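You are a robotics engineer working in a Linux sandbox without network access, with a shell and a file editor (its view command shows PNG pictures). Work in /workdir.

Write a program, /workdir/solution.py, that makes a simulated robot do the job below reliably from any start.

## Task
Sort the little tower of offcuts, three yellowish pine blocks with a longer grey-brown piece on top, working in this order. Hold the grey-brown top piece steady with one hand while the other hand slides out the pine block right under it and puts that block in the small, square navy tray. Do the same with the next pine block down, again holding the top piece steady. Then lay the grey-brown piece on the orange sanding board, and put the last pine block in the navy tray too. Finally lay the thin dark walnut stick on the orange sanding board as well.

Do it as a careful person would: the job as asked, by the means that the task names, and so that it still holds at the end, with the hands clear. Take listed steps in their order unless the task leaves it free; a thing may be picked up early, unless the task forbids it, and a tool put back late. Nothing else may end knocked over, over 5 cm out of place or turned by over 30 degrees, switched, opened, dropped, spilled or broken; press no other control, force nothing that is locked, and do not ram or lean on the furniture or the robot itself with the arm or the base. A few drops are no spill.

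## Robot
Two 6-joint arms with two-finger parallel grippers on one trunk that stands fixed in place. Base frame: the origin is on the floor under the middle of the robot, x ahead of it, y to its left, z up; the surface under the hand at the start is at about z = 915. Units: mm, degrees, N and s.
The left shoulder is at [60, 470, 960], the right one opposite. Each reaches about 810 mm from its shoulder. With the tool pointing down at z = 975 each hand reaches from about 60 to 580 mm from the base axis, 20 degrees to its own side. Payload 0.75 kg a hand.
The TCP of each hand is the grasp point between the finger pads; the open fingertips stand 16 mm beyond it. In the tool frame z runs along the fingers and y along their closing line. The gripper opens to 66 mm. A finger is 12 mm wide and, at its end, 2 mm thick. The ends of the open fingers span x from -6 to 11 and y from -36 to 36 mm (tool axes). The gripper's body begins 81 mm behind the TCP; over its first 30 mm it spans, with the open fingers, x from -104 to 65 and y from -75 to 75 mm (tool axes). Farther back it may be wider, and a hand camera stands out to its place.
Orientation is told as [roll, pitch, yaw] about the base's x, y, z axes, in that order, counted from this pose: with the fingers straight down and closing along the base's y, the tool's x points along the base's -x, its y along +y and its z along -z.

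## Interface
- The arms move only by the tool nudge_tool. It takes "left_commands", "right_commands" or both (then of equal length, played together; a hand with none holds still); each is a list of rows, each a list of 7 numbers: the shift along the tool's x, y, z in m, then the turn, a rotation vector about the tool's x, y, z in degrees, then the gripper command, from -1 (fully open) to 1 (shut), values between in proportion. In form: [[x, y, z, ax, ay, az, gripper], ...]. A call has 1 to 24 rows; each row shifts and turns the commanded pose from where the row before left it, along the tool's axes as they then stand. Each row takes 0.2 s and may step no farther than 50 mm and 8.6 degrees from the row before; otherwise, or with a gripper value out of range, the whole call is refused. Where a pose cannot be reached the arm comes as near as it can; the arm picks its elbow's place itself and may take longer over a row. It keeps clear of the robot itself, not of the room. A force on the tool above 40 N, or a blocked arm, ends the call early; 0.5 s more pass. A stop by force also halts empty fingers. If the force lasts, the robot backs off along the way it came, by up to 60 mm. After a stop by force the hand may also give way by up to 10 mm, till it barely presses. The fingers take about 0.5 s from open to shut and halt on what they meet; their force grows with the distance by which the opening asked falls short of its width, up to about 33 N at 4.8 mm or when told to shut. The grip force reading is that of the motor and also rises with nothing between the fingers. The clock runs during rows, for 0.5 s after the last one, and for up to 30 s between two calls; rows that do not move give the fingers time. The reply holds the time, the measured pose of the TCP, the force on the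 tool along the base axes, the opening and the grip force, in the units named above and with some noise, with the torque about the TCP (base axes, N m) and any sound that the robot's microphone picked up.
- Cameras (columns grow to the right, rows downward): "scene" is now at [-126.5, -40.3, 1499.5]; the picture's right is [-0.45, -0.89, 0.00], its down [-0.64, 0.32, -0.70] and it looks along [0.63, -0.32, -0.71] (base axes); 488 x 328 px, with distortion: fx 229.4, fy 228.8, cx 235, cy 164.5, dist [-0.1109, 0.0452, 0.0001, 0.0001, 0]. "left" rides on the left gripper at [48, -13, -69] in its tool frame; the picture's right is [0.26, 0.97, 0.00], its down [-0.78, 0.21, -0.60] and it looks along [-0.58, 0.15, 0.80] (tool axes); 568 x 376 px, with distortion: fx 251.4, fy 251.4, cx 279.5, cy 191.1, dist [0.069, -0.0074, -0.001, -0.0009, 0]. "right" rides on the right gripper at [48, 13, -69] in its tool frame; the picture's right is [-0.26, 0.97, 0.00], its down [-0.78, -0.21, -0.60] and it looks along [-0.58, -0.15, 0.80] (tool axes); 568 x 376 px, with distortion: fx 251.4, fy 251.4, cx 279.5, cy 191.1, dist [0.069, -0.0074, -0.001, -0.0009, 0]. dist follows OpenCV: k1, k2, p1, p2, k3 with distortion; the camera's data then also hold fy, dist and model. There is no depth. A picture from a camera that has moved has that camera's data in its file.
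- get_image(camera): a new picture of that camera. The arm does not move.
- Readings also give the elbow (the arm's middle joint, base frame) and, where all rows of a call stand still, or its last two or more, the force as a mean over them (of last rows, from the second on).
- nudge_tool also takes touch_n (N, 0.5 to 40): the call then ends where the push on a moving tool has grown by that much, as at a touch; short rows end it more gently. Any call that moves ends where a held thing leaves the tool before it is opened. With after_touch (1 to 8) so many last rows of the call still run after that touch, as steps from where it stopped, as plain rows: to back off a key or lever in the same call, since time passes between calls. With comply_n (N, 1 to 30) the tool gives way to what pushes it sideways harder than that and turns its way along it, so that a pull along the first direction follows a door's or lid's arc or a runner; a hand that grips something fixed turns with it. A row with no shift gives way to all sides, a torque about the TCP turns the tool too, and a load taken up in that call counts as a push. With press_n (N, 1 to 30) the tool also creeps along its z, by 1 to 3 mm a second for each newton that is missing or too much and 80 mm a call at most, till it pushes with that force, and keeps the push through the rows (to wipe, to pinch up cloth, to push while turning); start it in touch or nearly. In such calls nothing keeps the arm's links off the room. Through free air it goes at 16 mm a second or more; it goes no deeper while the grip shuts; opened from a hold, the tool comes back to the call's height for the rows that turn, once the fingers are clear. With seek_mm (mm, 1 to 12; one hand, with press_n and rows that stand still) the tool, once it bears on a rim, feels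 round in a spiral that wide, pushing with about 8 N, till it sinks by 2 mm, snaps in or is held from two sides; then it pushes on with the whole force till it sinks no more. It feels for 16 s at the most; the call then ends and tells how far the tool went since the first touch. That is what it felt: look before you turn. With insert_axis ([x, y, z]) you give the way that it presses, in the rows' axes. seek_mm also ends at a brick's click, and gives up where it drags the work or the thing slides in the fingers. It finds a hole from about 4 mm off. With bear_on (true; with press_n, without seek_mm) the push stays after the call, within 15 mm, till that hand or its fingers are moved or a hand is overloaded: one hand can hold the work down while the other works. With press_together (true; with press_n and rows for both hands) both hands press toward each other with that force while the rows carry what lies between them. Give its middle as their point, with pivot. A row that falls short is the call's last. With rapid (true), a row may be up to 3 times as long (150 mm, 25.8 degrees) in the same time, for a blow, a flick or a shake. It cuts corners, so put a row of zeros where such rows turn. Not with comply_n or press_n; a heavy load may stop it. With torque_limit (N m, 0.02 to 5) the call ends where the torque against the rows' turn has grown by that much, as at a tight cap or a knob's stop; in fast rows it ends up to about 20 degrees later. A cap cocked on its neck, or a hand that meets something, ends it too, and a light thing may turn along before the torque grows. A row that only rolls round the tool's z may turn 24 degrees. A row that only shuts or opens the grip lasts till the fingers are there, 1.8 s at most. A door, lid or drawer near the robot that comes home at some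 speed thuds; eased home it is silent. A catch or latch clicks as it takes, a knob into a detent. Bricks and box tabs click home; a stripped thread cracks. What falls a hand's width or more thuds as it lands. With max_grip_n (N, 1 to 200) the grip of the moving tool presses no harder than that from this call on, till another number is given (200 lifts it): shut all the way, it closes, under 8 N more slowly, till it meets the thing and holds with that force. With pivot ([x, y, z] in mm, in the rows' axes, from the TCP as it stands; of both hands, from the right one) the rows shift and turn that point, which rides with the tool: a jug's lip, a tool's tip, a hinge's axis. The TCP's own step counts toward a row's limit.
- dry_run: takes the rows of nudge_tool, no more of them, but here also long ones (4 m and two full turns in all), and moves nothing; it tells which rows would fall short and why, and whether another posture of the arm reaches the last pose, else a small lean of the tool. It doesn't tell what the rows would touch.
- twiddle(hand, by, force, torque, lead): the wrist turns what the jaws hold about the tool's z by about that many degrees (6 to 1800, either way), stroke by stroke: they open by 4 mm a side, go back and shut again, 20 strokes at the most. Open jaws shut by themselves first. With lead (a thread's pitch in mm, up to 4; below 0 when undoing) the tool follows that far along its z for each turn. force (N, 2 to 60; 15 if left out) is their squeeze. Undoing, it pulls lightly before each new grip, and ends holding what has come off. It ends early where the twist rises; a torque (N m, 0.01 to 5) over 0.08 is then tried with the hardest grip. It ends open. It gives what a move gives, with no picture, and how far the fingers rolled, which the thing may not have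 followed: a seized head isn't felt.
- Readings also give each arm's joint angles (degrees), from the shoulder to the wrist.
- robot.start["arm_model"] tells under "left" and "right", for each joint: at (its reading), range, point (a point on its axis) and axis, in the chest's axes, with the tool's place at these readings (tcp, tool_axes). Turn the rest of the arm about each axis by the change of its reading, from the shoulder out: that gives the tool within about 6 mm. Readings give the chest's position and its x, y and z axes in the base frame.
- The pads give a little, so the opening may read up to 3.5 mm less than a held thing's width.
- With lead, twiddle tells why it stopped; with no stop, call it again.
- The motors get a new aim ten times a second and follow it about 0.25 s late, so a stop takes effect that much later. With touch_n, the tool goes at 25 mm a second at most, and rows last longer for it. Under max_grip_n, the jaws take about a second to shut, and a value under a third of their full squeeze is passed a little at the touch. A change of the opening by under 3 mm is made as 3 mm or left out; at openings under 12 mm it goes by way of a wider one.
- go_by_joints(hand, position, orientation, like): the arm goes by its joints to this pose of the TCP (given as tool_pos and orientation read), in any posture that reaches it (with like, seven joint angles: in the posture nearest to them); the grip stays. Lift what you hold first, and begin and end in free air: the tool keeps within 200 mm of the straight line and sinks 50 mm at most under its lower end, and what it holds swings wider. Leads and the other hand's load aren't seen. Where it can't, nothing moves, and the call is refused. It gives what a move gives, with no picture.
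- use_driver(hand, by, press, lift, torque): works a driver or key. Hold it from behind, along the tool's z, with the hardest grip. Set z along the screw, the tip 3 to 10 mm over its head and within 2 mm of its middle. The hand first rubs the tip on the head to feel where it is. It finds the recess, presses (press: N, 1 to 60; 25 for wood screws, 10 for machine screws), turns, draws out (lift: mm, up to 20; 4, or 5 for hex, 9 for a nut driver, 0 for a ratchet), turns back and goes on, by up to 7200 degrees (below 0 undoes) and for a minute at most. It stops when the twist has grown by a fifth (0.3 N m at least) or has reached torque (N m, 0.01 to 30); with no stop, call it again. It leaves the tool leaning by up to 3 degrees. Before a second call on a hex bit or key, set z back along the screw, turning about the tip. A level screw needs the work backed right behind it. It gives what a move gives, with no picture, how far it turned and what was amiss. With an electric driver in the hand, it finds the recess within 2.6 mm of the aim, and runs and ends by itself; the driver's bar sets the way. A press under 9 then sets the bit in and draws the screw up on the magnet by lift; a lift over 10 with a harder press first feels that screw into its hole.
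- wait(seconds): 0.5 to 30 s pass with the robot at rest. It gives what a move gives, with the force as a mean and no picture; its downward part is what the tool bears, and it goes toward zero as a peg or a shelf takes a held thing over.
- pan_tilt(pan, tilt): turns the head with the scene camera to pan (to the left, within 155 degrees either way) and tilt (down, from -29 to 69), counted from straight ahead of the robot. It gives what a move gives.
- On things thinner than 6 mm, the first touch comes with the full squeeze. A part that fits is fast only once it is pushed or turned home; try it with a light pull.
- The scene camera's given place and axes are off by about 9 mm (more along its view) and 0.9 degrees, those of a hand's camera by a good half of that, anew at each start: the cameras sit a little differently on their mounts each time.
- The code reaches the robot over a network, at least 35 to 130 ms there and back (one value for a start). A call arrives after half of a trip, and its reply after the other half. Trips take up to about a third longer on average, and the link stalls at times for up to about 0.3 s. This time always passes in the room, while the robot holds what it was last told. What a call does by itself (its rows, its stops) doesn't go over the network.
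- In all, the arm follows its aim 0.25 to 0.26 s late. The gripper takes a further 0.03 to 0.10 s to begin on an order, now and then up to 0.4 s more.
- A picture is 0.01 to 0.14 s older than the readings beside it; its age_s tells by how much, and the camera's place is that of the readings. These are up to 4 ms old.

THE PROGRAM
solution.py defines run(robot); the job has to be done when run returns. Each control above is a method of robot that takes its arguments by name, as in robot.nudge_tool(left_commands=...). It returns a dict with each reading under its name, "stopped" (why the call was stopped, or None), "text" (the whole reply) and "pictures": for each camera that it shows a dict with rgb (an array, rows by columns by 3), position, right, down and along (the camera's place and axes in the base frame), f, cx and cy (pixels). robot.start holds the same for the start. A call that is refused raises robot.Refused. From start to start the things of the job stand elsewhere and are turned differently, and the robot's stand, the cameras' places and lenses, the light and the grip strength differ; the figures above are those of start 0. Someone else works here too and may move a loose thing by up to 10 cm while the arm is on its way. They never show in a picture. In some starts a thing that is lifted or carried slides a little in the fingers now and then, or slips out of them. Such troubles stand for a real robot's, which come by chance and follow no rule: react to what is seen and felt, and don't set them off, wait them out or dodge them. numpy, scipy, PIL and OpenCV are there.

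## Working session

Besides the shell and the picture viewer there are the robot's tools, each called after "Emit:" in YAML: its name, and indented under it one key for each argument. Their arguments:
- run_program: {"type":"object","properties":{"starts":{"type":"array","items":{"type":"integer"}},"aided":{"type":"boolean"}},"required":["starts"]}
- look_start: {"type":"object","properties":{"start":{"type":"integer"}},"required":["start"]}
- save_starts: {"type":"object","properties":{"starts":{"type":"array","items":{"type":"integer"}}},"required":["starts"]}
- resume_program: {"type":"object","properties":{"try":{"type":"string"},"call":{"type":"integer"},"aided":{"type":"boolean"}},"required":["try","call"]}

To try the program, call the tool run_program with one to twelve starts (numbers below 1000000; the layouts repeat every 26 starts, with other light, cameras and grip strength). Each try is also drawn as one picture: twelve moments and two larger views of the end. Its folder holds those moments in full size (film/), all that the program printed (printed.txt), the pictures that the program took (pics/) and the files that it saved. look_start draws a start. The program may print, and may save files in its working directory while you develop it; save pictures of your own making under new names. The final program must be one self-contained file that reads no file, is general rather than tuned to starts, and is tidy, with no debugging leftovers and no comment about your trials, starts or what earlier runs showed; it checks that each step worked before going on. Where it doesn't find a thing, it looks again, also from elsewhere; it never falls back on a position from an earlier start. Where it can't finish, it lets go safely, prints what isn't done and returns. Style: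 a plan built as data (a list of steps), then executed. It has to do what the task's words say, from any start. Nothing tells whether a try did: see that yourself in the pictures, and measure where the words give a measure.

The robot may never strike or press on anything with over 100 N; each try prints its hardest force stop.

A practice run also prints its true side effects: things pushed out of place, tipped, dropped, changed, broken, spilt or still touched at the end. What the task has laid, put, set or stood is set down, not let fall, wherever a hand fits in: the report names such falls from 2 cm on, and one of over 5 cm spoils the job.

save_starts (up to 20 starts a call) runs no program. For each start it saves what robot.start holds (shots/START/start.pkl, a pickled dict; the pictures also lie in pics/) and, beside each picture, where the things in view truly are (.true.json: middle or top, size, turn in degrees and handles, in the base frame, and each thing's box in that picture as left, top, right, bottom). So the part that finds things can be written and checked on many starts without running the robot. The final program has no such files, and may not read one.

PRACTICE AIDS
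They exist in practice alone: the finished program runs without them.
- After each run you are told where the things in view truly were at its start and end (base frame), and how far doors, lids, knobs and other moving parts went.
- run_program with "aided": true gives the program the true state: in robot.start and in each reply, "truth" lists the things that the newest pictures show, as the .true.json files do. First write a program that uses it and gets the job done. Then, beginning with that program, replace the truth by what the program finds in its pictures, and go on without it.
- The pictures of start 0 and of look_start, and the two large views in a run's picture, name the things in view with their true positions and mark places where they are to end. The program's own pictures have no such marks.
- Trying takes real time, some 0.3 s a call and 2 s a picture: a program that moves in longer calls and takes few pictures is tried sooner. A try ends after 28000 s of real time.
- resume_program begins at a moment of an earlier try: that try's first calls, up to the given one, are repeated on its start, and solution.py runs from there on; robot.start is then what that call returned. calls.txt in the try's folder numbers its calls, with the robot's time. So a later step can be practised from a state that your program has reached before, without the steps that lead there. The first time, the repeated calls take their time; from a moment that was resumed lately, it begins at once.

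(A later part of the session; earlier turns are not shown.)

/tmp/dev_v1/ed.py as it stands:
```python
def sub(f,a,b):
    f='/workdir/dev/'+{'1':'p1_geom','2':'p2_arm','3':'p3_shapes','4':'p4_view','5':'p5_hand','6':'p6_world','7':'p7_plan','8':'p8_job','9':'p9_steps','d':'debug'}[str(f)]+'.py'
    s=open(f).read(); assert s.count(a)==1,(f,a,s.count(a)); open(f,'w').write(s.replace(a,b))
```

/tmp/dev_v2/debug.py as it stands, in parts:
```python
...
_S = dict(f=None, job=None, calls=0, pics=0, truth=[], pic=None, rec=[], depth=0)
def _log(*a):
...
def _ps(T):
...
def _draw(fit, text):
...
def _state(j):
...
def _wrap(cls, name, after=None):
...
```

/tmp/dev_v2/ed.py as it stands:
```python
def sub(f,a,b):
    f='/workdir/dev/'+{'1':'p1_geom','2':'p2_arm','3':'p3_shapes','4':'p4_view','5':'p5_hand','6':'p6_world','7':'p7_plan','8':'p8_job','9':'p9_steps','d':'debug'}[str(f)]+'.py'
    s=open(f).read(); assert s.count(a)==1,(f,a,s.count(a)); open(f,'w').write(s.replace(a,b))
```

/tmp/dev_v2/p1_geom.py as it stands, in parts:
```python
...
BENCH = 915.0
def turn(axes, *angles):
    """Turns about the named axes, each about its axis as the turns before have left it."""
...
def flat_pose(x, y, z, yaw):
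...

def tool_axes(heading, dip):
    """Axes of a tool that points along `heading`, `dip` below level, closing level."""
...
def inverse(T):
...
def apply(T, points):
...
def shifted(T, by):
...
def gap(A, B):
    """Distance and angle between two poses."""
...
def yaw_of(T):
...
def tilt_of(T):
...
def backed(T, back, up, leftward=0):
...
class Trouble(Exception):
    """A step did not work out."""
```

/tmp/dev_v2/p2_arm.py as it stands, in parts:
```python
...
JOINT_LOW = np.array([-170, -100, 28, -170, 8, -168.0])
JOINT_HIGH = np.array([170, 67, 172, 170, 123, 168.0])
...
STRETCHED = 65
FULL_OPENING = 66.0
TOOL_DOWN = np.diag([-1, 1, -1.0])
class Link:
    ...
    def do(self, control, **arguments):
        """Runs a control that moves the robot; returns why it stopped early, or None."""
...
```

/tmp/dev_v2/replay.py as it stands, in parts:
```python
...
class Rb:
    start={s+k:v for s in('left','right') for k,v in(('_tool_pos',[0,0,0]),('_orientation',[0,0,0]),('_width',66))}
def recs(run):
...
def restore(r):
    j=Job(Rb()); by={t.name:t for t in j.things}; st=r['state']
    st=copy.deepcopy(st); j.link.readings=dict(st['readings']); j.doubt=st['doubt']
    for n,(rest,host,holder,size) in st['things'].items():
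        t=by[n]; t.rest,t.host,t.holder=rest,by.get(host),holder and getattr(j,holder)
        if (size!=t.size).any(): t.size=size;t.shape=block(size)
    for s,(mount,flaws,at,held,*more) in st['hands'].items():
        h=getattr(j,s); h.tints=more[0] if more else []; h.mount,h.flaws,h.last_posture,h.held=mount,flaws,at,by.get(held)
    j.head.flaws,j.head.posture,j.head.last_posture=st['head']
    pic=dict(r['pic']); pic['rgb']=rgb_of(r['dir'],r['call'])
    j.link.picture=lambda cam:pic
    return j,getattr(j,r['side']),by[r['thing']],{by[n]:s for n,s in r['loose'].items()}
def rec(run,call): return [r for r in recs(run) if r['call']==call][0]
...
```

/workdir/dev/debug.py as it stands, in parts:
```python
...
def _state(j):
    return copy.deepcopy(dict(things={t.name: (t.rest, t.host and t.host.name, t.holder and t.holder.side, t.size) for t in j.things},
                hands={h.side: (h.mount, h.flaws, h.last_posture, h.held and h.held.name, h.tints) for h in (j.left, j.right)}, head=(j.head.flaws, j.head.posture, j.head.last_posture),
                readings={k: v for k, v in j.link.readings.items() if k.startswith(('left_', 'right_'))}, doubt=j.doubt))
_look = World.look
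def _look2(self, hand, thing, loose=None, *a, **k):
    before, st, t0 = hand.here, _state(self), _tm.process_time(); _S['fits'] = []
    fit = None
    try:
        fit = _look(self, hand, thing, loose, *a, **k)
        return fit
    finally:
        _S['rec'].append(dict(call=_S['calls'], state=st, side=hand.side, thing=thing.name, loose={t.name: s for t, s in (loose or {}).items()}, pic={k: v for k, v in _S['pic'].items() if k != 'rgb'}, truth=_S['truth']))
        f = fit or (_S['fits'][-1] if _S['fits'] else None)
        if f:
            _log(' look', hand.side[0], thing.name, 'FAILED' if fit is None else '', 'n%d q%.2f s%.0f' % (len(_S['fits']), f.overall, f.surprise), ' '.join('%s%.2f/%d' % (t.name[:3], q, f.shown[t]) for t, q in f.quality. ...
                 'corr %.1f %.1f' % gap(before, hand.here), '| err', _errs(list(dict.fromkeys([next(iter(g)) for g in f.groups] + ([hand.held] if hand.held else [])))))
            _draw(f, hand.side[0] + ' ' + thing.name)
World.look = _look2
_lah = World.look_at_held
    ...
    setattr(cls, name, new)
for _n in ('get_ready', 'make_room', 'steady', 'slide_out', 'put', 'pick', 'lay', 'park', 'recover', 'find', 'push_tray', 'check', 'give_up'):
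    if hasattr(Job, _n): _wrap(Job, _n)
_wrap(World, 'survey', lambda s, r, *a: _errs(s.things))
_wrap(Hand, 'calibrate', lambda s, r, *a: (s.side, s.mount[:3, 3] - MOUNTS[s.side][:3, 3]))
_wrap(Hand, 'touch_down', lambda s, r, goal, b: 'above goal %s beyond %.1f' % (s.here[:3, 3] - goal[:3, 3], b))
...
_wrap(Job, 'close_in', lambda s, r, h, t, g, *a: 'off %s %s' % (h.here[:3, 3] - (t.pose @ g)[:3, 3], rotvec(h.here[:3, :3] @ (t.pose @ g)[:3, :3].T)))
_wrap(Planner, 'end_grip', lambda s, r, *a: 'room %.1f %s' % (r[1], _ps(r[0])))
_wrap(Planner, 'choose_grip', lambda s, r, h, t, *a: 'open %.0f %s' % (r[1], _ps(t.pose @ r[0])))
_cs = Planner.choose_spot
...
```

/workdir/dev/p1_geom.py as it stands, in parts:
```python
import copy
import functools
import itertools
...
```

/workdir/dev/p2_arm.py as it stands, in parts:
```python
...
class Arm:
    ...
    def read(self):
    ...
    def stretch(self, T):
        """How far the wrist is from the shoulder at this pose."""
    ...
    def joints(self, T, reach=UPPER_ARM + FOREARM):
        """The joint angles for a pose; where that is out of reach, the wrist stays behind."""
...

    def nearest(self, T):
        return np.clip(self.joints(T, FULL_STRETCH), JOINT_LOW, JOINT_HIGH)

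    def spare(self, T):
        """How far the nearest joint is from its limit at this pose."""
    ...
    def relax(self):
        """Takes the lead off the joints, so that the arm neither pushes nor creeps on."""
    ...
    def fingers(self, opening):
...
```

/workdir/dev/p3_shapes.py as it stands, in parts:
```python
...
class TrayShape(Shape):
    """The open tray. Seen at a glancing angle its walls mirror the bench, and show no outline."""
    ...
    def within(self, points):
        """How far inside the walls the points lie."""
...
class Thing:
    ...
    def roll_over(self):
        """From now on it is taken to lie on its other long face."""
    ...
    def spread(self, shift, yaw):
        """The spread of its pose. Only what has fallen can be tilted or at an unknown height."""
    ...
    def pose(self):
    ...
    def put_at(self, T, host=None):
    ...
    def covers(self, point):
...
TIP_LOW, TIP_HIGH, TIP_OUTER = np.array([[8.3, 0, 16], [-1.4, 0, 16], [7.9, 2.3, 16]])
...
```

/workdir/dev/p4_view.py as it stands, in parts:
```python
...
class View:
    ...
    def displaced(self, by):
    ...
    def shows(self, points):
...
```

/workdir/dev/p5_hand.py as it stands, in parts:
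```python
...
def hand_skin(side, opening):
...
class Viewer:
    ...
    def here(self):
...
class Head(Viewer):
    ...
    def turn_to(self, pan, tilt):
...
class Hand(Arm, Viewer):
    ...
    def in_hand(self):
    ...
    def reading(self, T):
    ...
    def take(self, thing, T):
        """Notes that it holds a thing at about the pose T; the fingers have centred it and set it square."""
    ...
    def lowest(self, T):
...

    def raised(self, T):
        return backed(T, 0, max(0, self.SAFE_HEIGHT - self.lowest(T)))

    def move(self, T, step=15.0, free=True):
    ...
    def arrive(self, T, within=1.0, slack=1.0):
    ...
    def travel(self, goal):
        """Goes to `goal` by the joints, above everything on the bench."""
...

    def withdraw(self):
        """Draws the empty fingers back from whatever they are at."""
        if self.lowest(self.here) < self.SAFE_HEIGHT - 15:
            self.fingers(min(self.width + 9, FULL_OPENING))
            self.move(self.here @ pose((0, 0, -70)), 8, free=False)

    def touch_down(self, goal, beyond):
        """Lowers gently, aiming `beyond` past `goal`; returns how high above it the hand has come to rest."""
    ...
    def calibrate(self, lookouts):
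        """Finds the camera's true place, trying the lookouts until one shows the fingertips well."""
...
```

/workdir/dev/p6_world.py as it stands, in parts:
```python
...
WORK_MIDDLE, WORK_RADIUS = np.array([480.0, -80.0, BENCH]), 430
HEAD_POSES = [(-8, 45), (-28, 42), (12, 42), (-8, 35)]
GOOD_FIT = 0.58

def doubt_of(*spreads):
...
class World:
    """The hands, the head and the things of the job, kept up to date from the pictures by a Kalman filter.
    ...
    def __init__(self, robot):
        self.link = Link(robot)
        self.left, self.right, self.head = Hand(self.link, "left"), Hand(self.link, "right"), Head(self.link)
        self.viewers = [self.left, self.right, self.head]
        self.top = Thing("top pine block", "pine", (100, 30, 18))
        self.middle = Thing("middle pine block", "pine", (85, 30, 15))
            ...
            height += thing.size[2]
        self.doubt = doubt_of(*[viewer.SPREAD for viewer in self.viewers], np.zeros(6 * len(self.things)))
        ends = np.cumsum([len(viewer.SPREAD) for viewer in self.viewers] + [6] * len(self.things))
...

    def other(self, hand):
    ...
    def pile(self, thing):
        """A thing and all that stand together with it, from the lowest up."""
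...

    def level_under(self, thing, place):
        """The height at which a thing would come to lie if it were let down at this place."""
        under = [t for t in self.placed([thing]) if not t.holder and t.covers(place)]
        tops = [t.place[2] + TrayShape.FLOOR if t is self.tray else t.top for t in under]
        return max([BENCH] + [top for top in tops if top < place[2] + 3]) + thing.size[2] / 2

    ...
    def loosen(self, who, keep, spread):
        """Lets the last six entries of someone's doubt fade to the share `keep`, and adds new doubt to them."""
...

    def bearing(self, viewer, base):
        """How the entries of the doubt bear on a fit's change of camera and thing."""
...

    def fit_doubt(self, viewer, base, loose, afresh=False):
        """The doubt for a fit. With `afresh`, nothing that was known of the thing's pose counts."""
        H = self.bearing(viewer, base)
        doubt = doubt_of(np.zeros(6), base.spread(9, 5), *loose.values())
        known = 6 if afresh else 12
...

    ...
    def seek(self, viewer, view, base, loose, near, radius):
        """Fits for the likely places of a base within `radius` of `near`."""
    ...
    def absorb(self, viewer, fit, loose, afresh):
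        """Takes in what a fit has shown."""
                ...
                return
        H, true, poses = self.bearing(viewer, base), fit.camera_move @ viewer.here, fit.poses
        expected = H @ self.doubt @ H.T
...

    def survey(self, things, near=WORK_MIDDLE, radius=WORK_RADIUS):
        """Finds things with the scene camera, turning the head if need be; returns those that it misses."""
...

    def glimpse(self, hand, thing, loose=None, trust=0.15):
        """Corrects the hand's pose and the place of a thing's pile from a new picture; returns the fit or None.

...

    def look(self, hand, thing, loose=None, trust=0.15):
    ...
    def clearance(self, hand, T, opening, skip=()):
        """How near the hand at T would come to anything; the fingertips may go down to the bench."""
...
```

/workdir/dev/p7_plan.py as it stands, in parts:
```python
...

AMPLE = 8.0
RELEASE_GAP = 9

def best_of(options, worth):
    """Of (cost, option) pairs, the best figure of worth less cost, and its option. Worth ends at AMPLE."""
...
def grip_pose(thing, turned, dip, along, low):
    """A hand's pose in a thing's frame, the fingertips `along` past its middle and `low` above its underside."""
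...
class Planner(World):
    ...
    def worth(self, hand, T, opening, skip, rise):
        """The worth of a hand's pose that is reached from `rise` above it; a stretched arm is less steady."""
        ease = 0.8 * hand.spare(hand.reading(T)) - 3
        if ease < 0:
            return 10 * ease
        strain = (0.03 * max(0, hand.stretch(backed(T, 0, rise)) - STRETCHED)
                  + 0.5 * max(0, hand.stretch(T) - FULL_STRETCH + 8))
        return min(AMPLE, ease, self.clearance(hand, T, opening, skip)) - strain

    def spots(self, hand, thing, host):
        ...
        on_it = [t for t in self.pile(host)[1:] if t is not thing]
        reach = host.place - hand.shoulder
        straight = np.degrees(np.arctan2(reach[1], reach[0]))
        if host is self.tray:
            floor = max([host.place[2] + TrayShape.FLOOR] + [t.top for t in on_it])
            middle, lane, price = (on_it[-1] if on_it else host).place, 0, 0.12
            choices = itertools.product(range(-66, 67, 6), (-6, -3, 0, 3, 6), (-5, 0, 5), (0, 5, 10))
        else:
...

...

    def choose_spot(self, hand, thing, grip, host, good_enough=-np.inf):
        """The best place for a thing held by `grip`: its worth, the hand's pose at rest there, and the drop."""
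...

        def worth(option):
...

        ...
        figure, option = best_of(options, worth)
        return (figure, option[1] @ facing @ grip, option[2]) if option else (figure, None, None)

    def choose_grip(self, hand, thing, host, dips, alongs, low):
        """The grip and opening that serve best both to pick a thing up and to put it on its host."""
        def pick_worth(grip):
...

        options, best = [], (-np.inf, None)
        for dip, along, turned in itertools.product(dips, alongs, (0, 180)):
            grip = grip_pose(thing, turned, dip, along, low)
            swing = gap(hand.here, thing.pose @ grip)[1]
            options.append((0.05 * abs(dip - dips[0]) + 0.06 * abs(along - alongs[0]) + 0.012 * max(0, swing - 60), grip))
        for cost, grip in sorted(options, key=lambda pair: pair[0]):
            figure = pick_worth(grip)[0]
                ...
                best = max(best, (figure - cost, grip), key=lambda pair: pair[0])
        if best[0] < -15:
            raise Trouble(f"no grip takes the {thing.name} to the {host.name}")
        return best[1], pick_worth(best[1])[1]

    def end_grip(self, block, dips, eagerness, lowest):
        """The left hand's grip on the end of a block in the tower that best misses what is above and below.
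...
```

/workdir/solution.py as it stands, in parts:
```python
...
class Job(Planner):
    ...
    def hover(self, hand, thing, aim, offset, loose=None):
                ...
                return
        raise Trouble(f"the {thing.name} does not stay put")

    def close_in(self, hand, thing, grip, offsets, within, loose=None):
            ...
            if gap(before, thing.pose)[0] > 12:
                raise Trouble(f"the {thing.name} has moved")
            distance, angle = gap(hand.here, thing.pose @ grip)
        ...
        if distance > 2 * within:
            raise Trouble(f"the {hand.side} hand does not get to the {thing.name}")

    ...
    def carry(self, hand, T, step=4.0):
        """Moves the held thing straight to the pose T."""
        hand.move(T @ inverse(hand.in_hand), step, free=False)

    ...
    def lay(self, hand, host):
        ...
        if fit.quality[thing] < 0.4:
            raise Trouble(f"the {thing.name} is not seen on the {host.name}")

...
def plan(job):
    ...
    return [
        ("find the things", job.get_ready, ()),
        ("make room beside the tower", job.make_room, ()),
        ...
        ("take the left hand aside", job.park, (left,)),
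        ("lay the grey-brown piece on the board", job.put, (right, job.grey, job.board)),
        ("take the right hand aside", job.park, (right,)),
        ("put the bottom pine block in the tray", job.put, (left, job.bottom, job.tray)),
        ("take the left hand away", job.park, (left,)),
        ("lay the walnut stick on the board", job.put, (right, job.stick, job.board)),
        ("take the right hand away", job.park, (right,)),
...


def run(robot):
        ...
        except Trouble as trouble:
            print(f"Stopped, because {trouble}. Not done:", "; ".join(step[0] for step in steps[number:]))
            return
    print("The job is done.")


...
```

```bash
cd /workdir; cat > /tmp/e.py <<'E'
exec(open('/workdir/dev/ed.py').read())
# --- arm: lean when out of reach
sub(2,'''    def nearest(self, T):
        return np.clip(self.joints(T, FULL_STRETCH), JOINT_LOW, JOINT_HIGH)
''','''    def leaned(self, T):
        """The pose itself or, if that is too far, its place with the tool laid a little flatter."""
        return T @ pose(axes=turn("y", -np.clip((self.stretch(T) - FULL_STRETCH) / 2.8, 0, 10)))

    def nearest(self, T):
        return np.clip(self.joints(self.leaned(T), FULL_STRETCH), JOINT_LOW, JOINT_HIGH)
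''')
sub(5,'''    def withdraw(self):
        """Draws the empty fingers back from whatever they are at."""
        if self.lowest(self.here) < self.SAFE_HEIGHT - 15:
            self.fingers(min(self.width + 9, FULL_OPENING))
            self.move(self.here @ pose((0, 0, -70)), 8, free=False)

''','')
sub(5,'''    def raised(self, T):''','''    def bearing_to(self, place):
        """The heading from the shoulder to a place."""
        return np.degrees(np.arctan2(*(place - self.shoulder)[1::-1]))

    def raised(self, T):''')
# --- planner
sub(7,'''        ease = 0.8 * hand.spare(hand.reading(T)) - 3
        if ease < 0:
            return 10 * ease
        strain = (0.03 * max(0, hand.stretch(backed(T, 0, rise)) - STRETCHED)
                  + 0.5 * max(0, hand.stretch(T) - FULL_STRETCH + 8))
        return min(AMPLE, ease, self.clearance(hand, T, opening, skip)) - strain
''','''        spare = hand.spare(hand.reading(T)) - 4
        strain = (0.03 * max(0, hand.stretch(backed(T, 0, rise)) - STRETCHED)
                  + 0.3 * max(0, hand.stretch(T) - FULL_STRETCH + 8))
        figure = min(AMPLE, 0.8 * spare, 8 * spare)
        if figure - strain > HOPELESS:
            figure = min(figure, self.clearance(hand, hand.leaned(T), opening, skip))
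        return figure - strain
''')
sub(7,'AMPLE = 8.0\n','AMPLE, HOPELESS = 8.0, -20.0\n')
sub(7,'''        reach = host.place - hand.shoulder
        straight = np.degrees(np.arctan2(reach[1], reach[0]))
''','''        straight = hand.bearing_to(host.place)
''')
sub(7,'(-5, 0, 5), (0, 5, 10))','(-5, 0, 5), (0, 5, 10, 15))')
sub(7,'''    def choose_spot(self, hand, thing, grip, host, good_enough=-np.inf):''','''    def choose_spot(self, hand, thing, grip, host, good_enough=HOPELESS):''')
sub(7,'''        return (figure, option[1] @ facing @ grip, option[2]) if option else (figure, None, None)
''','''        return (figure, option[1] @ facing @ grip, option[2]) if figure > good_enough else (-np.inf, None, None)
''')
sub(7,'''    def choose_grip(self, hand, thing, host, dips, alongs, low):
        """The grip and opening that serve best both to pick a thing up and to put it on its host."""''',
'''    def grip_choices(self, thing):
        """The dips, places along it and fingertip heights from which a thing's grip is chosen, the best first."""
        if thing is self.grey:
            return (50, 45, 55, 40, 60, 70), (-30,), (1,)
        if thing is self.stick:
            return (60, 65, 55, 70, 50, 75, 45, 80), (0,), (2,)
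        return (60, 65, 55, 70, 50, 45), (0, 10, 20), (3, thing.size[2] - 8)

    def choose_grip(self, hand, thing, host):
        """The grip and opening that serve best both to pick a thing up and to put it on its host."""''')
sub(7,'''        options, best = [], (-np.inf, None)
        for dip, along, turned in itertools.product(dips, alongs, (0, 180)):
            grip = grip_pose(thing, turned, dip, along, low)
            swing = gap(hand.here, thing.pose @ grip)[1]
            options.append((0.05 * abs(dip - dips[0]) + 0.06 * abs(along - alongs[0]) + 0.012 * max(0, swing - 60), grip))
''','''        choices, options, best = self.grip_choices(thing), [], (HOPELESS, None)
        for turned, *choice in itertools.product((0, 180), *choices):
            grip = grip_pose(thing, turned, *choice)
            swing = gap(hand.here, thing.pose @ grip)[1]
            unusual = np.abs(np.subtract(choice, [values[0] for values in choices])) @ [0.05, 0.06, 0.15]
            options.append((unusual + 0.012 * max(0, swing - 60), grip))
''')
sub(7,"        if best[0] < -15:\n","        if best[1] is None:\n")
# --- world
sub(6,'''HEAD_POSES = [(-8, 45), (-28, 42), (12, 42), (-8, 35)]
''','')
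sub(6,'''        self.doubt = doubt_of(*[viewer''','''        self.seats = {thing: thing.rest for thing in (self.middle, self.top, self.grey)}
        self.doubt = doubt_of(*[viewer''')
s=open('/workdir/dev/p6_world.py').read()
a=s.index('    def survey('); b=s.index('    def glimpse(')
s=s[:a]+'''    def spot(self, viewer, view, thing, near, radius):
        """Searches a view for a thing; one that has fallen may lie on something else, and on its side."""
        found = []
        for _ in range(1 + thing.fallen):
            places = [near]
            if thing.fallen:
                floors = {BENCH, round(self.board.top), round(self.floor_under(thing, near))}
                places = [np.r_[near[:2], floor + thing.size[2] / 2] for floor in floors]
            fits = [fit for place in places for fit in self.seek(viewer, view, thing, {}, place, radius)]
            found += [(fit.overall * fit.merit, fit, thing.size[2]) for fit in fits
                      if fit.overall > GOOD_FIT and fit.merit > 0.3]
            if thing.fallen:
                thing.roll_over()
        if found:
            _, fit, height = max(found, key=lambda entry: entry[0])
            if height != thing.size[2]:
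                thing.roll_over()
            self.absorb(viewer, fit, {}, afresh=True)
        return bool(found)

    def survey(self, things, viewers, near=WORK_MIDDLE, radius=WORK_RADIUS):
        """Searches for things with one viewer after another; returns those that none of them shows."""
        missing = list(things)
        for viewer in viewers:
            view = self.view(viewer, near)
            for thing in list(missing):
                before = viewer.here
                if self.spot(viewer, view, thing, near, radius):
                    view = view.displaced(viewer.here @ inverse(before))
                    missing.remove(thing)
            if not missing:
                break
        return missing

'''+s[b:]
open('/workdir/dev/p6_world.py','w').write(s)
sub(6,'''    def level_under(self, thing, place):
        """The height at which a thing would come to lie if it were let down at this place."""''','''    def floor_under(self, thing, place):
        """The height of what a thing would come to lie on, if it were let down at this place."""''')
sub(6,"if top < place[2] + 3]) + thing.size[2] / 2","if top < place[2] + 3])")
sub(6,"H = self.bearing(viewer, base)\n        doubt","H = self.influence(viewer, base)\n        doubt")
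sub(6,"    def bearing(self","    def influence(self")
sub(6,"poses = self.bearing(viewer","poses = self.influence(viewer")
E
python /tmp/e.py
cat > dev/p8_job.py <<'E'

# -------------------------------------------------------------------- skills

PARKED = {"left": pose((230, 400, 1180), tool_axes(-20, 90)), "right": pose((200, -450, 1180), tool_axes(10, 90))}
HEAD_POSES = [(-8, 45), (-28, 42), (12, 42), (-8, 35)]
SIDESTEPS = np.array([(0, 0, 0), (15, 20, 20), (0, 30, -20), (30, 10, 0)])


class Skills(Planner):
    """Ways to look for things and to handle them. Each raises Trouble if it does not work out."""

    def __init__(self, robot):
        super().__init__(robot)
        self.setbacks = 0

    def is_parked(self, hand):
        return gap(hand.here, PARKED[hand.side])[0] < 40

    def park(self, hand):
        if not hand.held and not self.is_parked(hand):
            hand.travel(PARKED[hand.side])

    def head_views(self):
        """Takes the free hands out of the way, and yields the head in one pose after another."""
        for hand in self.link.arms:
            self.park(hand)
        for pan, tilt in HEAD_POSES:
            self.head.turn_to(pan, tilt)
            yield self.head

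    def hand_views(self, place, breadth):
        """Yields the free hands at one lookout after another, over a place and `breadth` round it."""
        for hand in sorted(self.link.arms, key=lambda hand: np.linalg.norm(place - hand.shoulder)):
            over = pose([*place[:2], BENCH + 140], tool_axes(hand.bearing_to(place), 72))
            for back, leftward in ((0, 0), (0.2, 1), (0.2, -1), (1.2, 0), (-0.8, 0)):
                lookout = backed(over, 110 + back * breadth, 0, leftward * breadth)
                if not hand.held and self.worth(hand, lookout, FULL_OPENING, [], 0) > -10 \
                        and self.clearance(hand, lookout, FULL_OPENING) > 25:
                    self.park(self.other(hand))
                    hand.travel(lookout)
                    hand.fingers(FULL_OPENING)
                    yield hand

    def hover(self, hand, thing, choose, offset, loose=None, trust=0.15):
        """Goes to an offset from the pose that `choose` gives first, and looks; again if that changes things much.

        After each setback it looks from a little elsewhere. Returns the newest choice.
        """
        choice = choose()
        for swing in (25, 25, 60, 60):
            before, goal = thing.place, choice[0]
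            hand.travel(backed(goal, *offset + SIDESTEPS[self.setbacks % len(SIDESTEPS)]))
            self.look(hand, thing, loose, trust)
            choice = choose()
            if np.linalg.norm(thing.place - before) < 20 and gap(goal, choice[0])[1] < swing:
                return choice
        raise Trouble(f"the {thing.name} does not stay put")

    def recheck(self, hand, thing, loose=None):
        before = thing.place
        self.look(hand, thing, loose)
        if np.linalg.norm(thing.place - before) > 12:
            raise Trouble(f"the {thing.name} has moved")

    def close_in(self, hand, thing, grip, offset, within, loose=None):
        """Brings the hand to a grip by way of an offset, and corrects until it is seen to be there."""
        hand.arrive(backed(thing.pose @ grip, *offset), 2)
        self.recheck(hand, thing, loose)
        for _ in range(4):
            hand.arrive(thing.pose @ grip, 0.7 * within)
            self.recheck(hand, thing, loose)
            distance, angle = gap(hand.here, thing.pose @ grip)
            if distance < within and angle < 2:
                return
        if distance > 2 * within + self.setbacks / 2:
            raise Trouble(f"the {hand.side} hand does not get to the {thing.name}")

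    def clasp(self, hand, thing):
        hand.fingers(0)
        if not -4.5 < hand.width - thing.size[1] < 2.5:
            raise Trouble(f"the {hand.side} hand has closed to {hand.width} mm, not on the {thing.name}")
        hand.fallback = thing.pose
        hand.take(thing, thing.pose)

    def carry(self, hand, T, step=4.0):
        """Moves the held thing straight to the pose T."""
        hand.move(T @ inverse(hand.in_hand), step, free=False)

    def release(self, hand, host, floor):
        """Opens the fingers a little from a thing that now lies flat on a floor of the given height."""
        thing, hand.held = hand.held, None
        thing.put_at(flat_pose(*thing.place[:2], floor + thing.size[2] / 2, yaw_of(thing.pose)), host)
        thing.fallen = not host and floor > BENCH
        self.loosen(thing, 0, thing.spread(3, 3))
        if host is self.tray:
            self.loosen(host, 1, host.spread(2, 1))
        hand.fingers(thing.size[1] + RELEASE_GAP)

    def withdraw(self, hand):
        """Draws empty fingers away from whatever they are at."""
        if not hand.held and hand.lowest(hand.here) < hand.SAFE_HEIGHT - 15:
            hand.fingers(hand.width + RELEASE_GAP)
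            back = 0 if self.tray.covers(hand.here[:3, 3]) else 35
            hand.move(backed(hand.here, back, 25), 6, free=False)

    def pick(self, hand, thing, host):
        """Takes hold of a thing in a way that suits the host where it is to go."""
        def choose():
            grip, opening = self.choose_grip(hand, thing, host)
            return thing.pose @ grip, grip, opening

        if thing.host in (self.tray, self.board):
            self.cast_adrift(thing, thing.pose)
        hand.fingers(FULL_OPENING)
        _, grip, opening = self.hover(hand, thing, choose, (45, 65, 0))
        hand.fingers(opening)
        self.close_in(hand, thing, grip, (15, 25), 1.6)
        self.clasp(hand, thing)

    def lay(self, hand, host):
        """Sets the held thing down on a host, and sees that it lies there."""
        thing, rise = hand.held, max(t.top for t in self.pile(host)) - BENCH

        def choose():
            _, goal, drop = self.choose_spot(hand, thing, inverse(hand.in_hand), host)
            if goal is None:
                self.set_down(hand)
                raise Trouble(f"the {thing.name} has to be gripped anew to go on the {host.name}")
            return goal, drop

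        goal, drop = self.hover(hand, host, choose, (90, rise + 40, 80 if hand is self.left else -45))
        spot = inverse(host.pose) @ goal @ hand.in_hand
        hand.arrive(backed(goal, 0, rise + 15), 2, 3)
        self.recheck(hand, host)
        goal = host.pose @ spot @ inverse(hand.in_hand)
        hand.arrive(backed(goal, 0, rise + 15), 1.5, 4)
        hand.arrive(backed(goal, 0, drop + 10), 2, 3)
        if hand.touch_down(goal, 5 - 1.2 * drop) > 30:
            raise Trouble(f"something keeps the {thing.name} from going down on the {host.name}")
        self.release(hand, host, (host.pose @ spot)[2, 3] - thing.size[2] / 2)
        hand.move(backed(hand.here, 0, rise + 15), 8)
        hand.fingers(FULL_OPENING)
        for offset in ((40, 30, 0), (20, 10, 40), (0, 0, -80)):
            hand.arrive(backed(hand.here, *offset), 4)
            fit = self.glimpse(hand, host, {thing: (5, 5, 2, 3, 3, 5)})
            if fit and fit.quality[thing] > 0.4 and self.rests_on(thing, host):
                return
        self.cast_adrift(thing, thing.pose)
        self.lost.append(thing)
        raise Trouble(f"the {thing.name} is not seen on the {host.name}")

    def set_down(self, hand):
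        """Puts the held thing back, on whatever now lies under the place that it was taken from."""
        thing, place = hand.held, hand.fallback[:3, 3]
        floor = self.floor_under(thing, place)
        goal = flat_pose(*place[:2], floor + thing.size[2] / 2, yaw_of(hand.fallback)) @ inverse(hand.in_hand)
        if gap(hand.here, goal)[0] > 60:
            hand.travel(backed(goal, 25, 35))
        hand.arrive(backed(goal, 0, 8), 2)
        hand.touch_down(goal, 5)
        self.release(hand, None, floor)
        self.withdraw(hand)

    def rests_on(self, thing, host):
        if host is self.tray:
            middle = apply(inverse(host.pose), thing.place)
            return host.shape.within(middle) > 5 and middle[2] < TrayShape.RIM + 5
        corners = apply(inverse(host.pose) @ thing.pose, thing.shape.points)
        return np.all(np.abs(corners[:, :2]) < host.size[:2] / 2) and tilt_of(thing.pose) < 9

    def cast_adrift(self, thing, T):
        """Notes that a thing is only thought to lie somewhere near the pose T, on who knows what."""
        thing.put_at(T)
        thing.fallen = True
        self.loosen(thing, 0, thing.spread(9, 8))

    def note_fall(self, hand):
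        thing, hand.held = hand.held, None
        level = self.floor_under(thing, thing.place) + thing.size[2] / 2
        self.cast_adrift(thing, flat_pose(*thing.place[:2], level, yaw_of(thing.pose)))
        self.lost.append(thing)

    def find(self, thing):
        """Searches round the place where a thing was thought to be. What has fallen is looked for closely first."""
        near = thing.place
        views = [self.head_views(), self.hand_views(near, 110)]
        if self.survey([thing], itertools.chain(*views[::-1] if thing.fallen else views), near, 220):
            print(f"The {thing.name} has not turned up elsewhere.")
        if thing.fallen:
            self.lodge(thing)

    def lodge(self, thing):
        """Settles what a fallen thing has come to lie on."""
        floor = self.floor_under(thing, thing.place)
        if tilt_of(thing.pose) < 8 and abs(thing.place[2] - thing.size[2] / 2 - floor) < 5:
            thing.put_at(flat_pose(*thing.place[:2], floor + thing.size[2] / 2, yaw_of(thing.pose)))
            thing.fallen = floor > BENCH
            self.loosen(thing, 0, (5, 5, 0, 0, 0, 3))
        for host in (self.tray, self.board):
            if self.rests_on(thing, host):
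                thing.put_at(thing.pose, host)
                thing.fallen = False

    def push_tray(self, way, distance):
        """Slides the tray along one of its axes, with shut fingertips against the inside of its wall."""
        hand, tray = self.left, self.tray

        def choose():
            options = []
            for dip, out in itertools.product(range(45, 81, 5), range(56, 20, -2)):
                axes = tool_axes(hand.bearing_to(tray.place), dip)
                start = pose(tray.place + way * out + [0, 0, TrayShape.RIM - 13] - axes @ TIP_LOW, axes)
                strain = max(0, hand.stretch(start) - 580, hand.stretch(shifted(start, way * distance)) - 580)
                options.append((0.1 * (56 - out) + 0.03 * (80 - dip) + 0.2 * strain, start))
            return [best_of(options, lambda T: min(3 * self.clearance(hand, T, 0) - 4, AMPLE))[1]]

        hand.fingers(FULL_OPENING)
        start, = self.hover(hand, tray, choose, (110, 50, 0))
        before = tray.place
        hand.fingers(0)
        hand.arrive(backed(start, 0, 30), 2)
        hand.arrive(start, 1.5)
        hand.move(shifted(start, way * (distance + 4)), 2.5, free=False)
        hand.relax()
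        tray.put_at(shifted(tray.pose, way * ((hand.here - start)[:3, 3] @ way - 4)))
        self.loosen(tray, 1, tray.spread(4, 5))
        hand.move(shifted(hand.here, [0, 0, 45] - 8 * way), 6)
        hand.move(backed(hand.here, 110, 10))
        hand.fingers(FULL_OPENING)
        self.look(hand, tray)
        return tray.place - before
E
cat > dev/p9_steps.py <<'E'

# --------------------------------------------------------------------- steps

PLAIN_BACKDROPS = [(420, 200), (470, 120), (370, 280)]
NIP_OPENING, NIP_DIPS, NIP_PULL = 46, (25, 28, 31), 32
TIPS_OVER = 40
HELD_SPREAD, SLID_SPREAD = (2.5, 2.5, 2, 1, 1.5, 2), (4, 2.5, 0, 0, 0, 4)


class Job(Skills):
    """The steps of the plan, each after the check that tells whether it is done.

    The right hand holds the grey-brown piece and serves the board; the left slides the blocks out
    and serves the tray. The tower's x points from the left hand's end to the right hand's.
    """

    def __init__(self, robot):
        super().__init__(robot)
        self.ready, self.tray_shift = False, np.zeros(3)

    def is_ready(self):
        return self.ready

    def get_ready(self):
        for hand, sign in ((self.left, 1), (self.right, -1)):
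            hand.calibrate([pose((x, y * sign, 1070), tool_axes(-20 * sign, 90)) for x, y in PLAIN_BACKDROPS])
            self.park(hand)
        views = itertools.chain(self.head_views(), self.hand_views(WORK_MIDDLE, 170))
        for thing in self.survey([self.bottom, self.tray, self.board, self.stick], views):
            raise Trouble(f"the {thing.name} is nowhere to be seen")
        for thing, back, trust in ((self.bottom, 110, 0.15), (self.tray, 90, 0)):
            def over():
                return [pose([*thing.place[:2], BENCH + 120], tool_axes(self.left.bearing_to(thing.place), 55))]

            self.hover(self.left, thing, over, (back, 0, 0), trust=trust)
        self.ready = True

    def drawn(self, block):
        """How far a block has been drawn from its place in the tower."""
        return -apply(inverse(self.bottom.pose), block.place)[0]

    def in_tower(self, block):
        x, y, z = apply(inverse(self.bottom.pose), block.place)
        return not self.bottom.host and not block.fallen and abs(x) < 120 and abs(y) < 20 and 9 < z < 45 \
            and (block.host is self.bottom or block is self.sliding)

    def room_by_tray(self, shift):
        """How near the left hand would come to the shifted tray, as it draws at the lower of the two blocks."""
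        grip = grip_pose(self.middle, 0, NIP_DIPS[0], -self.middle.size[0] / 2, 3)
        points = apply(self.seats[self.middle] @ grip, np.vstack(hand_skin("left", NIP_OPENING + 4)))
        points = np.vstack([points - [back, 0, 0] for back in (-5, 15, 35)])
        return self.tray.shape.clearance(apply(inverse(shifted(self.tray.pose, shift)) @ self.bottom.pose, points)).min()

    def tray_axis(self, way):
        """The direction along the tray's walls that is nearest to `way`."""
        return max([*self.tray.pose[:3, :2].T, *-self.tray.pose[:3, :2].T], key=lambda axis: axis @ way)

    def has_room(self, block):
        return not self.in_tower(block) or block.holder or self.room_by_tray(0) > 2.5

    def make_room(self, block):
        way = self.tray_axis(self.bottom.pose[:3, 1])
        distance = next((d for d in range(5, 100, 2) if self.room_by_tray(way * d) > 7), 100)
        self.tray_shift += self.push_tray(way, distance)

    def tray_is_back(self):
        return np.linalg.norm(self.tray_shift) < 36

    def bring_tray_back(self):
        self.park(self.right)
        way = self.tray_axis(-self.tray_shift)
        self.tray_shift += self.push_tray(way, -self.tray_shift @ way - 27)

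    def hold_pose(self):
        """Where the grey-brown piece is held: just clear of its seat, and a little higher at its free end."""
        T = self.bottom.pose @ self.seats[self.grey] @ pose((7, 0, 5), turn("y", 2.5))
        return T if self.right.in_hand[2, 0] < 0 else T @ flat_pose(0, 0, 0, 180)

    def hold_error(self):
        ends = np.outer([-0.5, 0.5], self.grey.size * [1, 0, 0])
        return np.linalg.norm(apply(self.grey.pose, ends) - apply(self.hold_pose(), ends), axis=1).max()

    def is_steadied(self, block):
        return block.host is self.tray or (self.grey.holder and (not self.in_tower(block) or self.hold_error() < 6))

    def steady(self, block):
        hand = self.right
        if not hand.held:
            self.park(self.left)
            self.pick(hand, self.grey, self.board)
            self.carry(hand, shifted(self.grey.pose, (0, 0, 4)), 2)
        if self.hold_error() > 30:
            hand.travel(backed(self.hold_pose() @ inverse(hand.in_hand), 0, 20))
        for _ in range(3):
            hand.arrive(self.hold_pose() @ inverse(hand.in_hand))
            self.glimpse(hand, self.bottom)
            if self.hold_error() < 2.2:
                break
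        hand.fallback = self.hold_pose()

    def pulled(self, block, distance, lift=0.0):
        return self.bottom.pose @ shifted(self.seats[block], (-distance, 0, lift))

    def grip_end(self, block, choose, offset, within):
        """Takes a block in the tower by its end, with the grip that `choose` gives."""
        hand, loose = self.left, {self.grey: HELD_SPREAD}
        if self.setbacks or self.drawn(block) > 3:
            loose[block] = SLID_SPREAD
        if gap(hand.here, block.pose @ choose())[0] < 50:
            self.look(hand, block, loose)
            hand.move(backed(block.pose @ choose(), 30, 25))
        else:
            hand.fingers(NIP_OPENING)
            self.hover(hand, block, lambda: [block.pose @ choose()], (55, 65, 0), loose)
        if self.hold_error() > 3.5:
            self.steady(block)
        self.close_in(hand, block, choose(), offset, within, loose)
        self.clasp(hand, block)
        self.sliding = block
        self.carry(hand, shifted(block.pose, (0, 0, 2.5)), 2)

    def let_go_in_tower(self):
        block, self.sliding = self.sliding, None
        self.release(self.left, self.bottom, self.pulled(block, 0)[2, 3] - block.size[2] / 2)

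    def stands_out(self, block):
        return not self.in_tower(block) or self.drawn(block) > NIP_PULL - 10

    def nip(self, block):
        """Draws a block by its very end, till it stands out far enough for a firm grip."""
        hand = self.left
        self.grip_end(block, lambda: self.end_grip(block, NIP_DIPS, 0, -10)[0], (18, 18), 1.2)
        self.carry(hand, self.pulled(block, NIP_PULL, 2.5))
        self.carry(hand, self.pulled(block, NIP_PULL), 2)
        self.let_go_in_tower()
        hand.fingers(NIP_OPENING + 4)
        hand.move(backed(hand.here, 18, 14), 6)
        self.look(hand, block, {self.grey: HELD_SPREAD, block: SLID_SPREAD})

    def is_out(self, block):
        return not self.in_tower(block)

    def slide_out(self, block):
        """Slides a block right out, and sets it on the bench, where it can be gripped as the tray needs it."""
        hand, clear = self.left, 56 + block.size[0] / 2
        if not hand.held:
            self.grip_end(block, lambda: self.end_grip(block, (50,), 0.12, 1)[0], (14, 14), 1.5)
        hand.fallback = self.pulled(block, clear)
        self.carry(hand, self.pulled(block, clear, 2.5), 6)
        self.glimpse(hand, self.bottom, {self.grey: HELD_SPREAD})
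        self.sliding = None
        self.set_down(hand)

    def lies_on(self, thing, host):
        return thing.host is host

    def put(self, thing, host):
        hand = self.left if host is self.tray else self.right
        self.park(self.other(hand))
        if hand.held is not thing:
            self.pick(hand, thing, host)
            hand.move(backed(hand.here, 5, 15), 5, free=False)
            hand.move(backed(hand.here, 25, 35), 10)
        self.lay(hand, host)

    def hands_are_clear(self):
        return all(self.is_parked(hand) and not hand.held for hand in self.link.arms)

    def clear_hands(self):
        for hand in self.link.arms:
            if hand.held:
                self.set_down(hand)
            self.park(hand)

    def take_stock(self):
        """After a setback: notes what has slipped, and draws the empty hands back."""
        self.link.do("wait", seconds=1)
        if self.sliding and self.drawn(self.sliding) < TIPS_OVER:
            self.let_go_in_tower()
        for hand in self.link.arms:
            if hand.emptied:
                self.note_fall(hand)
        if not self.left.held:
            self.sliding = None
        for hand in self.link.arms:
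            self.withdraw(hand)


# ---------------------------------------------------------------------- plan

Step = collections.namedtuple("Step", "purpose is_done skill arguments", defaults=[()])
MOST_SETBACKS = 14


def plan(job):
    steps = [Step("find the things", job.is_ready, job.get_ready)]
    for block in (job.top, job.middle):
        steps += [
            Step(f"make room to reach the {block.name}", job.has_room, job.make_room, (block,)),
            Step(f"hold the grey-brown piece over the {block.name}", job.is_steadied, job.steady, (block,)),
            Step(f"ease the {block.name} forward", job.stands_out, job.nip, (block,)),
            Step(f"slide the {block.name} out", job.is_out, job.slide_out, (block,)),
            Step(f"put the {block.name} in the tray", job.lies_on, job.put, (block, job.tray)),
        ]
    return steps + [
        Step("lay the grey-brown piece on the board", job.lies_on, job.put, (job.grey, job.board)),
        Step("have the tray near its own place", job.tray_is_back, job.bring_tray_back),
        Step("put the bottom pine block in the tray", job.lies_on, job.put, (job.bottom, job.tray)),
        Step("lay the walnut stick on the board", job.lies_on, job.put, (job.stick, job.board)),
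        Step("take the hands away", job.hands_are_clear, job.clear_hands),
    ]


def execute(job, steps):
    """Does those steps that are not done yet, in their order, and checks each."""
    while job.lost:
        job.find(job.lost[-1])
        job.lost.pop()
    for step in steps:
        if not step.is_done(*step.arguments):
            step.skill(*step.arguments)
            if not step.is_done(*step.arguments):
                raise Trouble(f"it did not work to {step.purpose}")


def give_up(job, steps):
    """Tells what is left, sets down what is held, and takes the hands away."""
    left = [step.purpose for step in steps[:-1] if not job.ready or not step.is_done(*step.arguments)]
    print("Not done:", "; ".join(left or [steps[-1].purpose]))
    for _ in range(3):
        try:
            job.take_stock()
            return job.clear_hands()
        except Trouble as trouble:
            print(f"While letting go: {trouble}.")


def run(robot):
    job = Job(robot)
    steps = plan(job)
    while job.setbacks <= MOST_SETBACKS:
        try:
            if job.setbacks:
                job.take_stock()
            execute(job, steps)
            return print("The job is done.")
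        except Trouble as trouble:
            print(f"Setback: {trouble}.")
            job.setbacks += 1
    give_up(job, steps)
E
python - <<'E'
exec(open('/workdir/dev/ed.py').read())
sub(1,'import copy\n','import collections\nimport copy\n')
sub(9,'self.ready, self.tray_shift = False, np.zeros(3)','self.ready, self.sliding, self.tray_shift = False, None, np.zeros(3)')
sub(9,'''        x, y, z = apply(inverse(self.bottom.pose), block.place)
        return not self.bottom.host and not block.fallen and abs(x) < 120 and abs(y) < 20 and 9 < z < 45 \\
            and (block.host is self.bottom or block is self.sliding)
''','''        return block.host is self.bottom or block is self.sliding
''')
sub('d','''_look = World.look
''','''_look = World.glimpse
''')
sub('d','World.look = _look2','World.glimpse = _look2')
sub('d',"'n%d q%.2f s%.0f' % (len(_S['fits']), f.overall, f.surprise)","'n%d q%.2f s%.2f' % (len(_S['fits']), f.overall, f.standing)")
sub('d',"t.holder and t.holder.side, t.size)","t.holder and t.holder.side, t.size, t.fallen)")
sub('d',"('get_ready', 'make_room', 'steady', 'slide_out', 'put', 'pick', 'lay', 'park', 'recover', 'find', 'push_tray', 'check', 'give_up')","('get_ready', 'make_room', 'steady', 'nip', 'slide_out', 'put', 'pick', 'lay', 'set_down', 'take_stock', 'find', 'bring_tray_back', 'clear_hands', 'note_fall')")
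sub('d',"_wrap(Hand, 'calibrate'","""_wrap(Job, 'push_tray', lambda s, r, w, d: 'asked %s x %.0f got %s yaw %.0f room %.1f' % (w, d, r, yaw_of(s.tray.pose), s.room_by_tray(0)))
_wrap(Job, 'lodge', lambda s, r, t: '%s tilt %.0f host %s fallen %s size %s' % (t.place, tilt_of(t.pose), t.host and t.host.name, t.fallen, t.size))
_spot = World.spot
def _spot2(self, viewer, view, thing, near, radius):
    _S['fits'] = []; st = _state(self)
    r = _spot(self, viewer, view, thing, near, radius)
    _S['rec'].append(dict(call=_S['calls'], state=st, side=viewer.side, thing=thing.name, loose={}, near=near, radius=radius, pic={k: v for k, v in _S['pic'].items() if k != 'rgb'}, truth=_S['truth']))
    _log('  spot', viewer.side, thing.name, r, thing.place if r else '', '%.0f' % yaw_of(thing.pose) if r else '', ['%.2f/%.2f' % (f.overall, f.merit) for f in sorted(_S['fits'], key=lambda f: -f.overall * f.merit)[:4]])
    if _S['fits'] and self.ready: _draw(max(_S['fits'], key=lambda f: f.overall * f.merit), 'spot ' + thing.name)
    return r
World.spot = _spot2
_wrap(Hand, 'calibrate'""")
sub('d',"_wrap(Planner, 'end_grip', lambda s, r, *a: 'room %.1f %s' % (r[1], _ps(r[0])))\n","")
s=open('/workdir/dev/replay.py').read()
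s=s.replace("for n,(rest,host,holder,size) in","for n,(rest,host,holder,size,fallen) in").replace("        if (size!=t.size).any()","        t.fallen=fallen\n        if (size!=t.size).any()").replace("return j,getattr(j,r['side'])","return j,getattr(j,r['side'].replace('scene','head'))")
open('/workdir/dev/replay.py','w').write(s)
E
./build.sh
cat > /tmp/t2.py <<'E'
exec(open('/workdir/dev/replay.py').read())
import time
L=pickle.load(open('/workdir/dev/layouts.pkl','rb'))
def world(k):
    rb=Rb(); rb.start=dict(Rb.start)
    j=Job(rb); l=L[k]
    def seth(h,T):
        j.link.readings[h.side+'_tool_pos']=T[:3,3]; j.link.readings[h.side+'_orientation']=Rotation.from_matrix(T[:3,:3]@TOOL_DOWN).as_euler('xyz',degrees=True)
    seth(j.left,PARKED['left']); seth(j.right,PARKED['right'])
    j.bottom.rest=flat_pose(*l['tower'][:2,3],921,-90); j.tray.rest=flat_pose(*l['tray'][:2,3],942.5,yaw_of(l['tray'])); j.board.rest=l['board']@flat_pose(0,0,0,90); j.stick.rest=l['stick']
    return j,seth
if __name__=='__main__':
  for k in map(int,sys.argv[1:]):
    j,seth=world(k); t0=time.process_time(); o=[]
    r=j.room_by_tray(0); way=j.tray_axis(j.bottom.pose[:3,1]); d=0
    if r<=2.5:
        d=next((d for d in range(5, 100, 2) if j.room_by_tray(way * d) > 7), 100); j.tray.rest=shifted(j.tray.rest,way*d)
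    for b in (j.top,j.middle,j.bottom):
        if b is not j.bottom: b.put_at(shifted(j.pulled(b,56+b.size[0]/2),(0,0,915+b.size[2]/2-j.pulled(b,0)[2,3])))
        else: j.grey.put_at(shifted(j.board.pose,(0,0,15)),j.board)
        g,op=j.choose_grip(j.left,b,j.tray); w,goal,drop=j.choose_spot(j.left,b,g,j.tray)
        tip=apply(g,TIP_LOW)
        o.append('%s d%.0f a%.0f l%.0f o%d pw%.0f w%.1f dr%d st%.0f'%(b.name[:1],np.degrees(np.arcsin(-g[2,2])),tip[0],tip[2]+b.size[2]/2,op,j.worth(j.left,b.pose@g,op,j.pile(b),40),w,drop,j.left.stretch(goal)))
        b.put_at(goal@inverse(g),j.tray)
    print(k,'room %.0f push %d |'%(r,d),' | '.join(o),'%.0fs'%(time.process_time()-t0),flush=True)
E
export OMP_NUM_THREADS=1; python /tmp/t2.py $(seq 0 12) > /tmp/a.txt & python /tmp/t2.py $(seq 13 25) > /tmp/b.txt; wait; cat /tmp/a.txt /tmp/b.txt
```

```text
2001 solution.py
0 room 35 push 0 | t d55 a0 l10 o66 pw8 w1.6 dr0 st592 | m d60 a0 l3 o66 pw8 w5.4 dr0 st588 | b d50 a0 l3 o66 pw8 w7.0 dr0 st556 13s
1 room 2 push 11 | t d60 a0 l3 o66 pw8 w3.5 dr0 st538 | m d60 a0 l3 o66 pw8 w7.8 dr0 st509 | b d60 a0 l3 o66 pw8 w8.0 dr0 st512 2s
2 room 19 push 0 | t d55 a10 l3 o66 pw8 w0.8 dr0 st592 | m d60 a0 l3 o66 pw8 w6.0 dr0 st588 | b d45 a0 l3 o66 pw8 w7.4 dr0 st540 12s
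3 room 116 push 0 | t d45 a0 l10 o66 pw8 w-8.8 dr15 st596 | m d45 a0 l7 o66 pw8 w-1.5 dr0 st599 | b d45 a0 l3 o66 pw8 w3.1 dr0 st596 68s
4 room -11 push 21 | t d65 a20 l10 o66 pw8 w4.8 dr0 st592 | m d60 a0 l3 o66 pw8 w6.7 dr0 st559 | b d50 a0 l3 o66 pw8 w7.9 dr0 st525 4s
5 room 91 push 0 | t d45 a0 l10 o66 pw8 w-7.7 dr15 st594 | m d45 a0 l7 o66 pw8 w-1.0 dr0 st593 | b d45 a0 l4 o66 pw8 w5.4 dr0 st593 64s
6 room -21 push 53 | t d60 a0 l3 o66 pw8 w1.8 dr0 st586 | m d60 a0 l3 o66 pw8 w6.3 dr0 st568 | b d50 a0 l3 o66 pw8 w7.7 dr0 st530 5s
7 room 23 push 0 | t d70 a10 l10 o66 pw8 w5.2 dr0 st580 | m d60 a0 l3 o66 pw8 w7.1 dr0 st542 | b d55 a0 l3 o66 pw8 w7.9 dr0 st523 3s
8 room 34 push 0 | t d50 a10 l3 o66 pw8 w-1.2 dr0 st596 | m d55 a0 l7 o66 pw8 w5.9 dr0 st590 | b d45 a0 l3 o66 pw8 w6.8 dr0 st559 27s
9 room 62 push 0 | t d45 a0 l10 o66 pw8 w-6.0 dr15 st579 | m d45 a0 l7 o66 pw8 w3.0 dr5 st589 | b d45 a0 l3 o66 pw8 w5.9 dr0 st589 64s
10 room 4 push 0 | t d60 a0 l3 o66 pw8 w1.7 dr0 st581 | m d60 a0 l3 o66 pw8 w6.1 dr0 st565 | b d45 a0 l3 o66 pw8 w7.9 dr0 st517 7s
11 room 33 push 0 | t d60 a10 l10 o66 pw8 w1.2 dr10 st586 | m d60 a0 l3 o66 pw8 w6.3 dr0 st577 | b d45 a0 l3 o66 pw8 w7.7 dr0 st529 10s
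12 room 68 push 0 | t d50 a10 l3 o66 pw8 w-0.5 dr0 st590 | m d55 a0 l7 o66 pw8 w6.0 dr0 st585 | b d45 a0 l3 o66 pw8 w7.0 dr0 st553 21s
13 room 43 push 0 | t d60 a0 l3 o66 pw8 w2.0 dr0 st573 | m d60 a0 l3 o66 pw8 w6.3 dr0 st568 | b d50 a0 l3 o66 pw8 w7.7 dr0 st531 6s
14 room 36 push 0 | t d60 a0 l10 o66 pw8 w0.1 dr10 st586 | m d60 a0 l3 o66 pw8 w6.0 dr0 st589 | b d50 a0 l3 o66 pw8 w6.9 dr0 st558 14s
15 room 29 push 0 | t d65 a0 l10 o66 pw8 w1.3 dr5 st591 | m d60 a0 l3 o66 pw8 w6.1 dr0 st578 | b d45 a0 l4 o66 pw8 w7.8 dr0 st527 8s
16 room -7 push 23 | t d60 a0 l3 o66 pw8 w1.0 dr0 st590 | m d60 a0 l3 o66 pw8 w5.8 dr0 st574 | b d55 a0 l3 o43 pw8 w6.8 dr0 st560 8s
17 room 40 push 0 | t d70 a10 l10 o66 pw8 w5.3 dr0 st590 | m d60 a0 l3 o66 pw8 w7.3 dr0 st543 | b d50 a0 l3 o66 pw8 w8.0 dr0 st512 4s
18 room 75 push 0 | t d60 a0 l3 o66 pw8 w-0.2 dr0 st566 | m d55 a0 l3 o66 pw8 w7.0 dr0 st551 | b d45 a0 l3 o66 pw8 w8.0 dr0 st519 7s
19 room 31 push 0 | t d70 a10 l10 o66 pw8 w5.2 dr0 st570 | m d60 a0 l3 o66 pw8 w7.2 dr0 st526 | b d55 a0 l3 o66 pw8 w8.0 dr0 st512 2s
20 room 124 push 0 | t d55 a10 l3 o66 pw8 w-0.3 dr0 st600 | m d55 a0 l7 o66 pw8 w6.1 dr0 st586 | b d45 a0 l3 o66 pw8 w7.1 dr0 st554 19s
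21 room 98 push 0 | t d45 a20 l3 o66 pw8 w-1.3 dr0 st591 | m d50 a0 l7 o66 pw8 w5.5 dr0 st590 | b d45 a0 l3 o66 pw8 w6.5 dr0 st572 35s
22 room -17 push 49 | t d65 a10 l10 o66 pw8 w3.1 dr5 st589 | m d60 a0 l3 o66 pw8 w6.4 dr0 st567 | b d50 a0 l3 o66 pw8 w7.6 dr0 st533 6s
23 room 96 push 0 | t d50 a0 l10 o66 pw8 w-4.5 dr15 st593 | m d45 a0 l7 o66 pw8 w3.7 dr5 st584 | b d45 a0 l3 o66 pw8 w6.2 dr0 st583 54s
24 room 70 push 0 | t d55 a0 l10 o66 pw8 w-3.5 dr10 st595 | m d50 a0 l7 o66 pw8 w4.6 dr0 st588 | b d45 a0 l4 o66 pw8 w6.7 dr0 st566 42s
25 room 123 push 0 | t d45 a0 l10 o66 pw8 w-6.5 dr15 st588 | m d45 a0 l7 o66 pw8 w0.3 dr10 st592 | b d45 a0 l4 o66 pw8 w5.6 dr0 st591 74s
```

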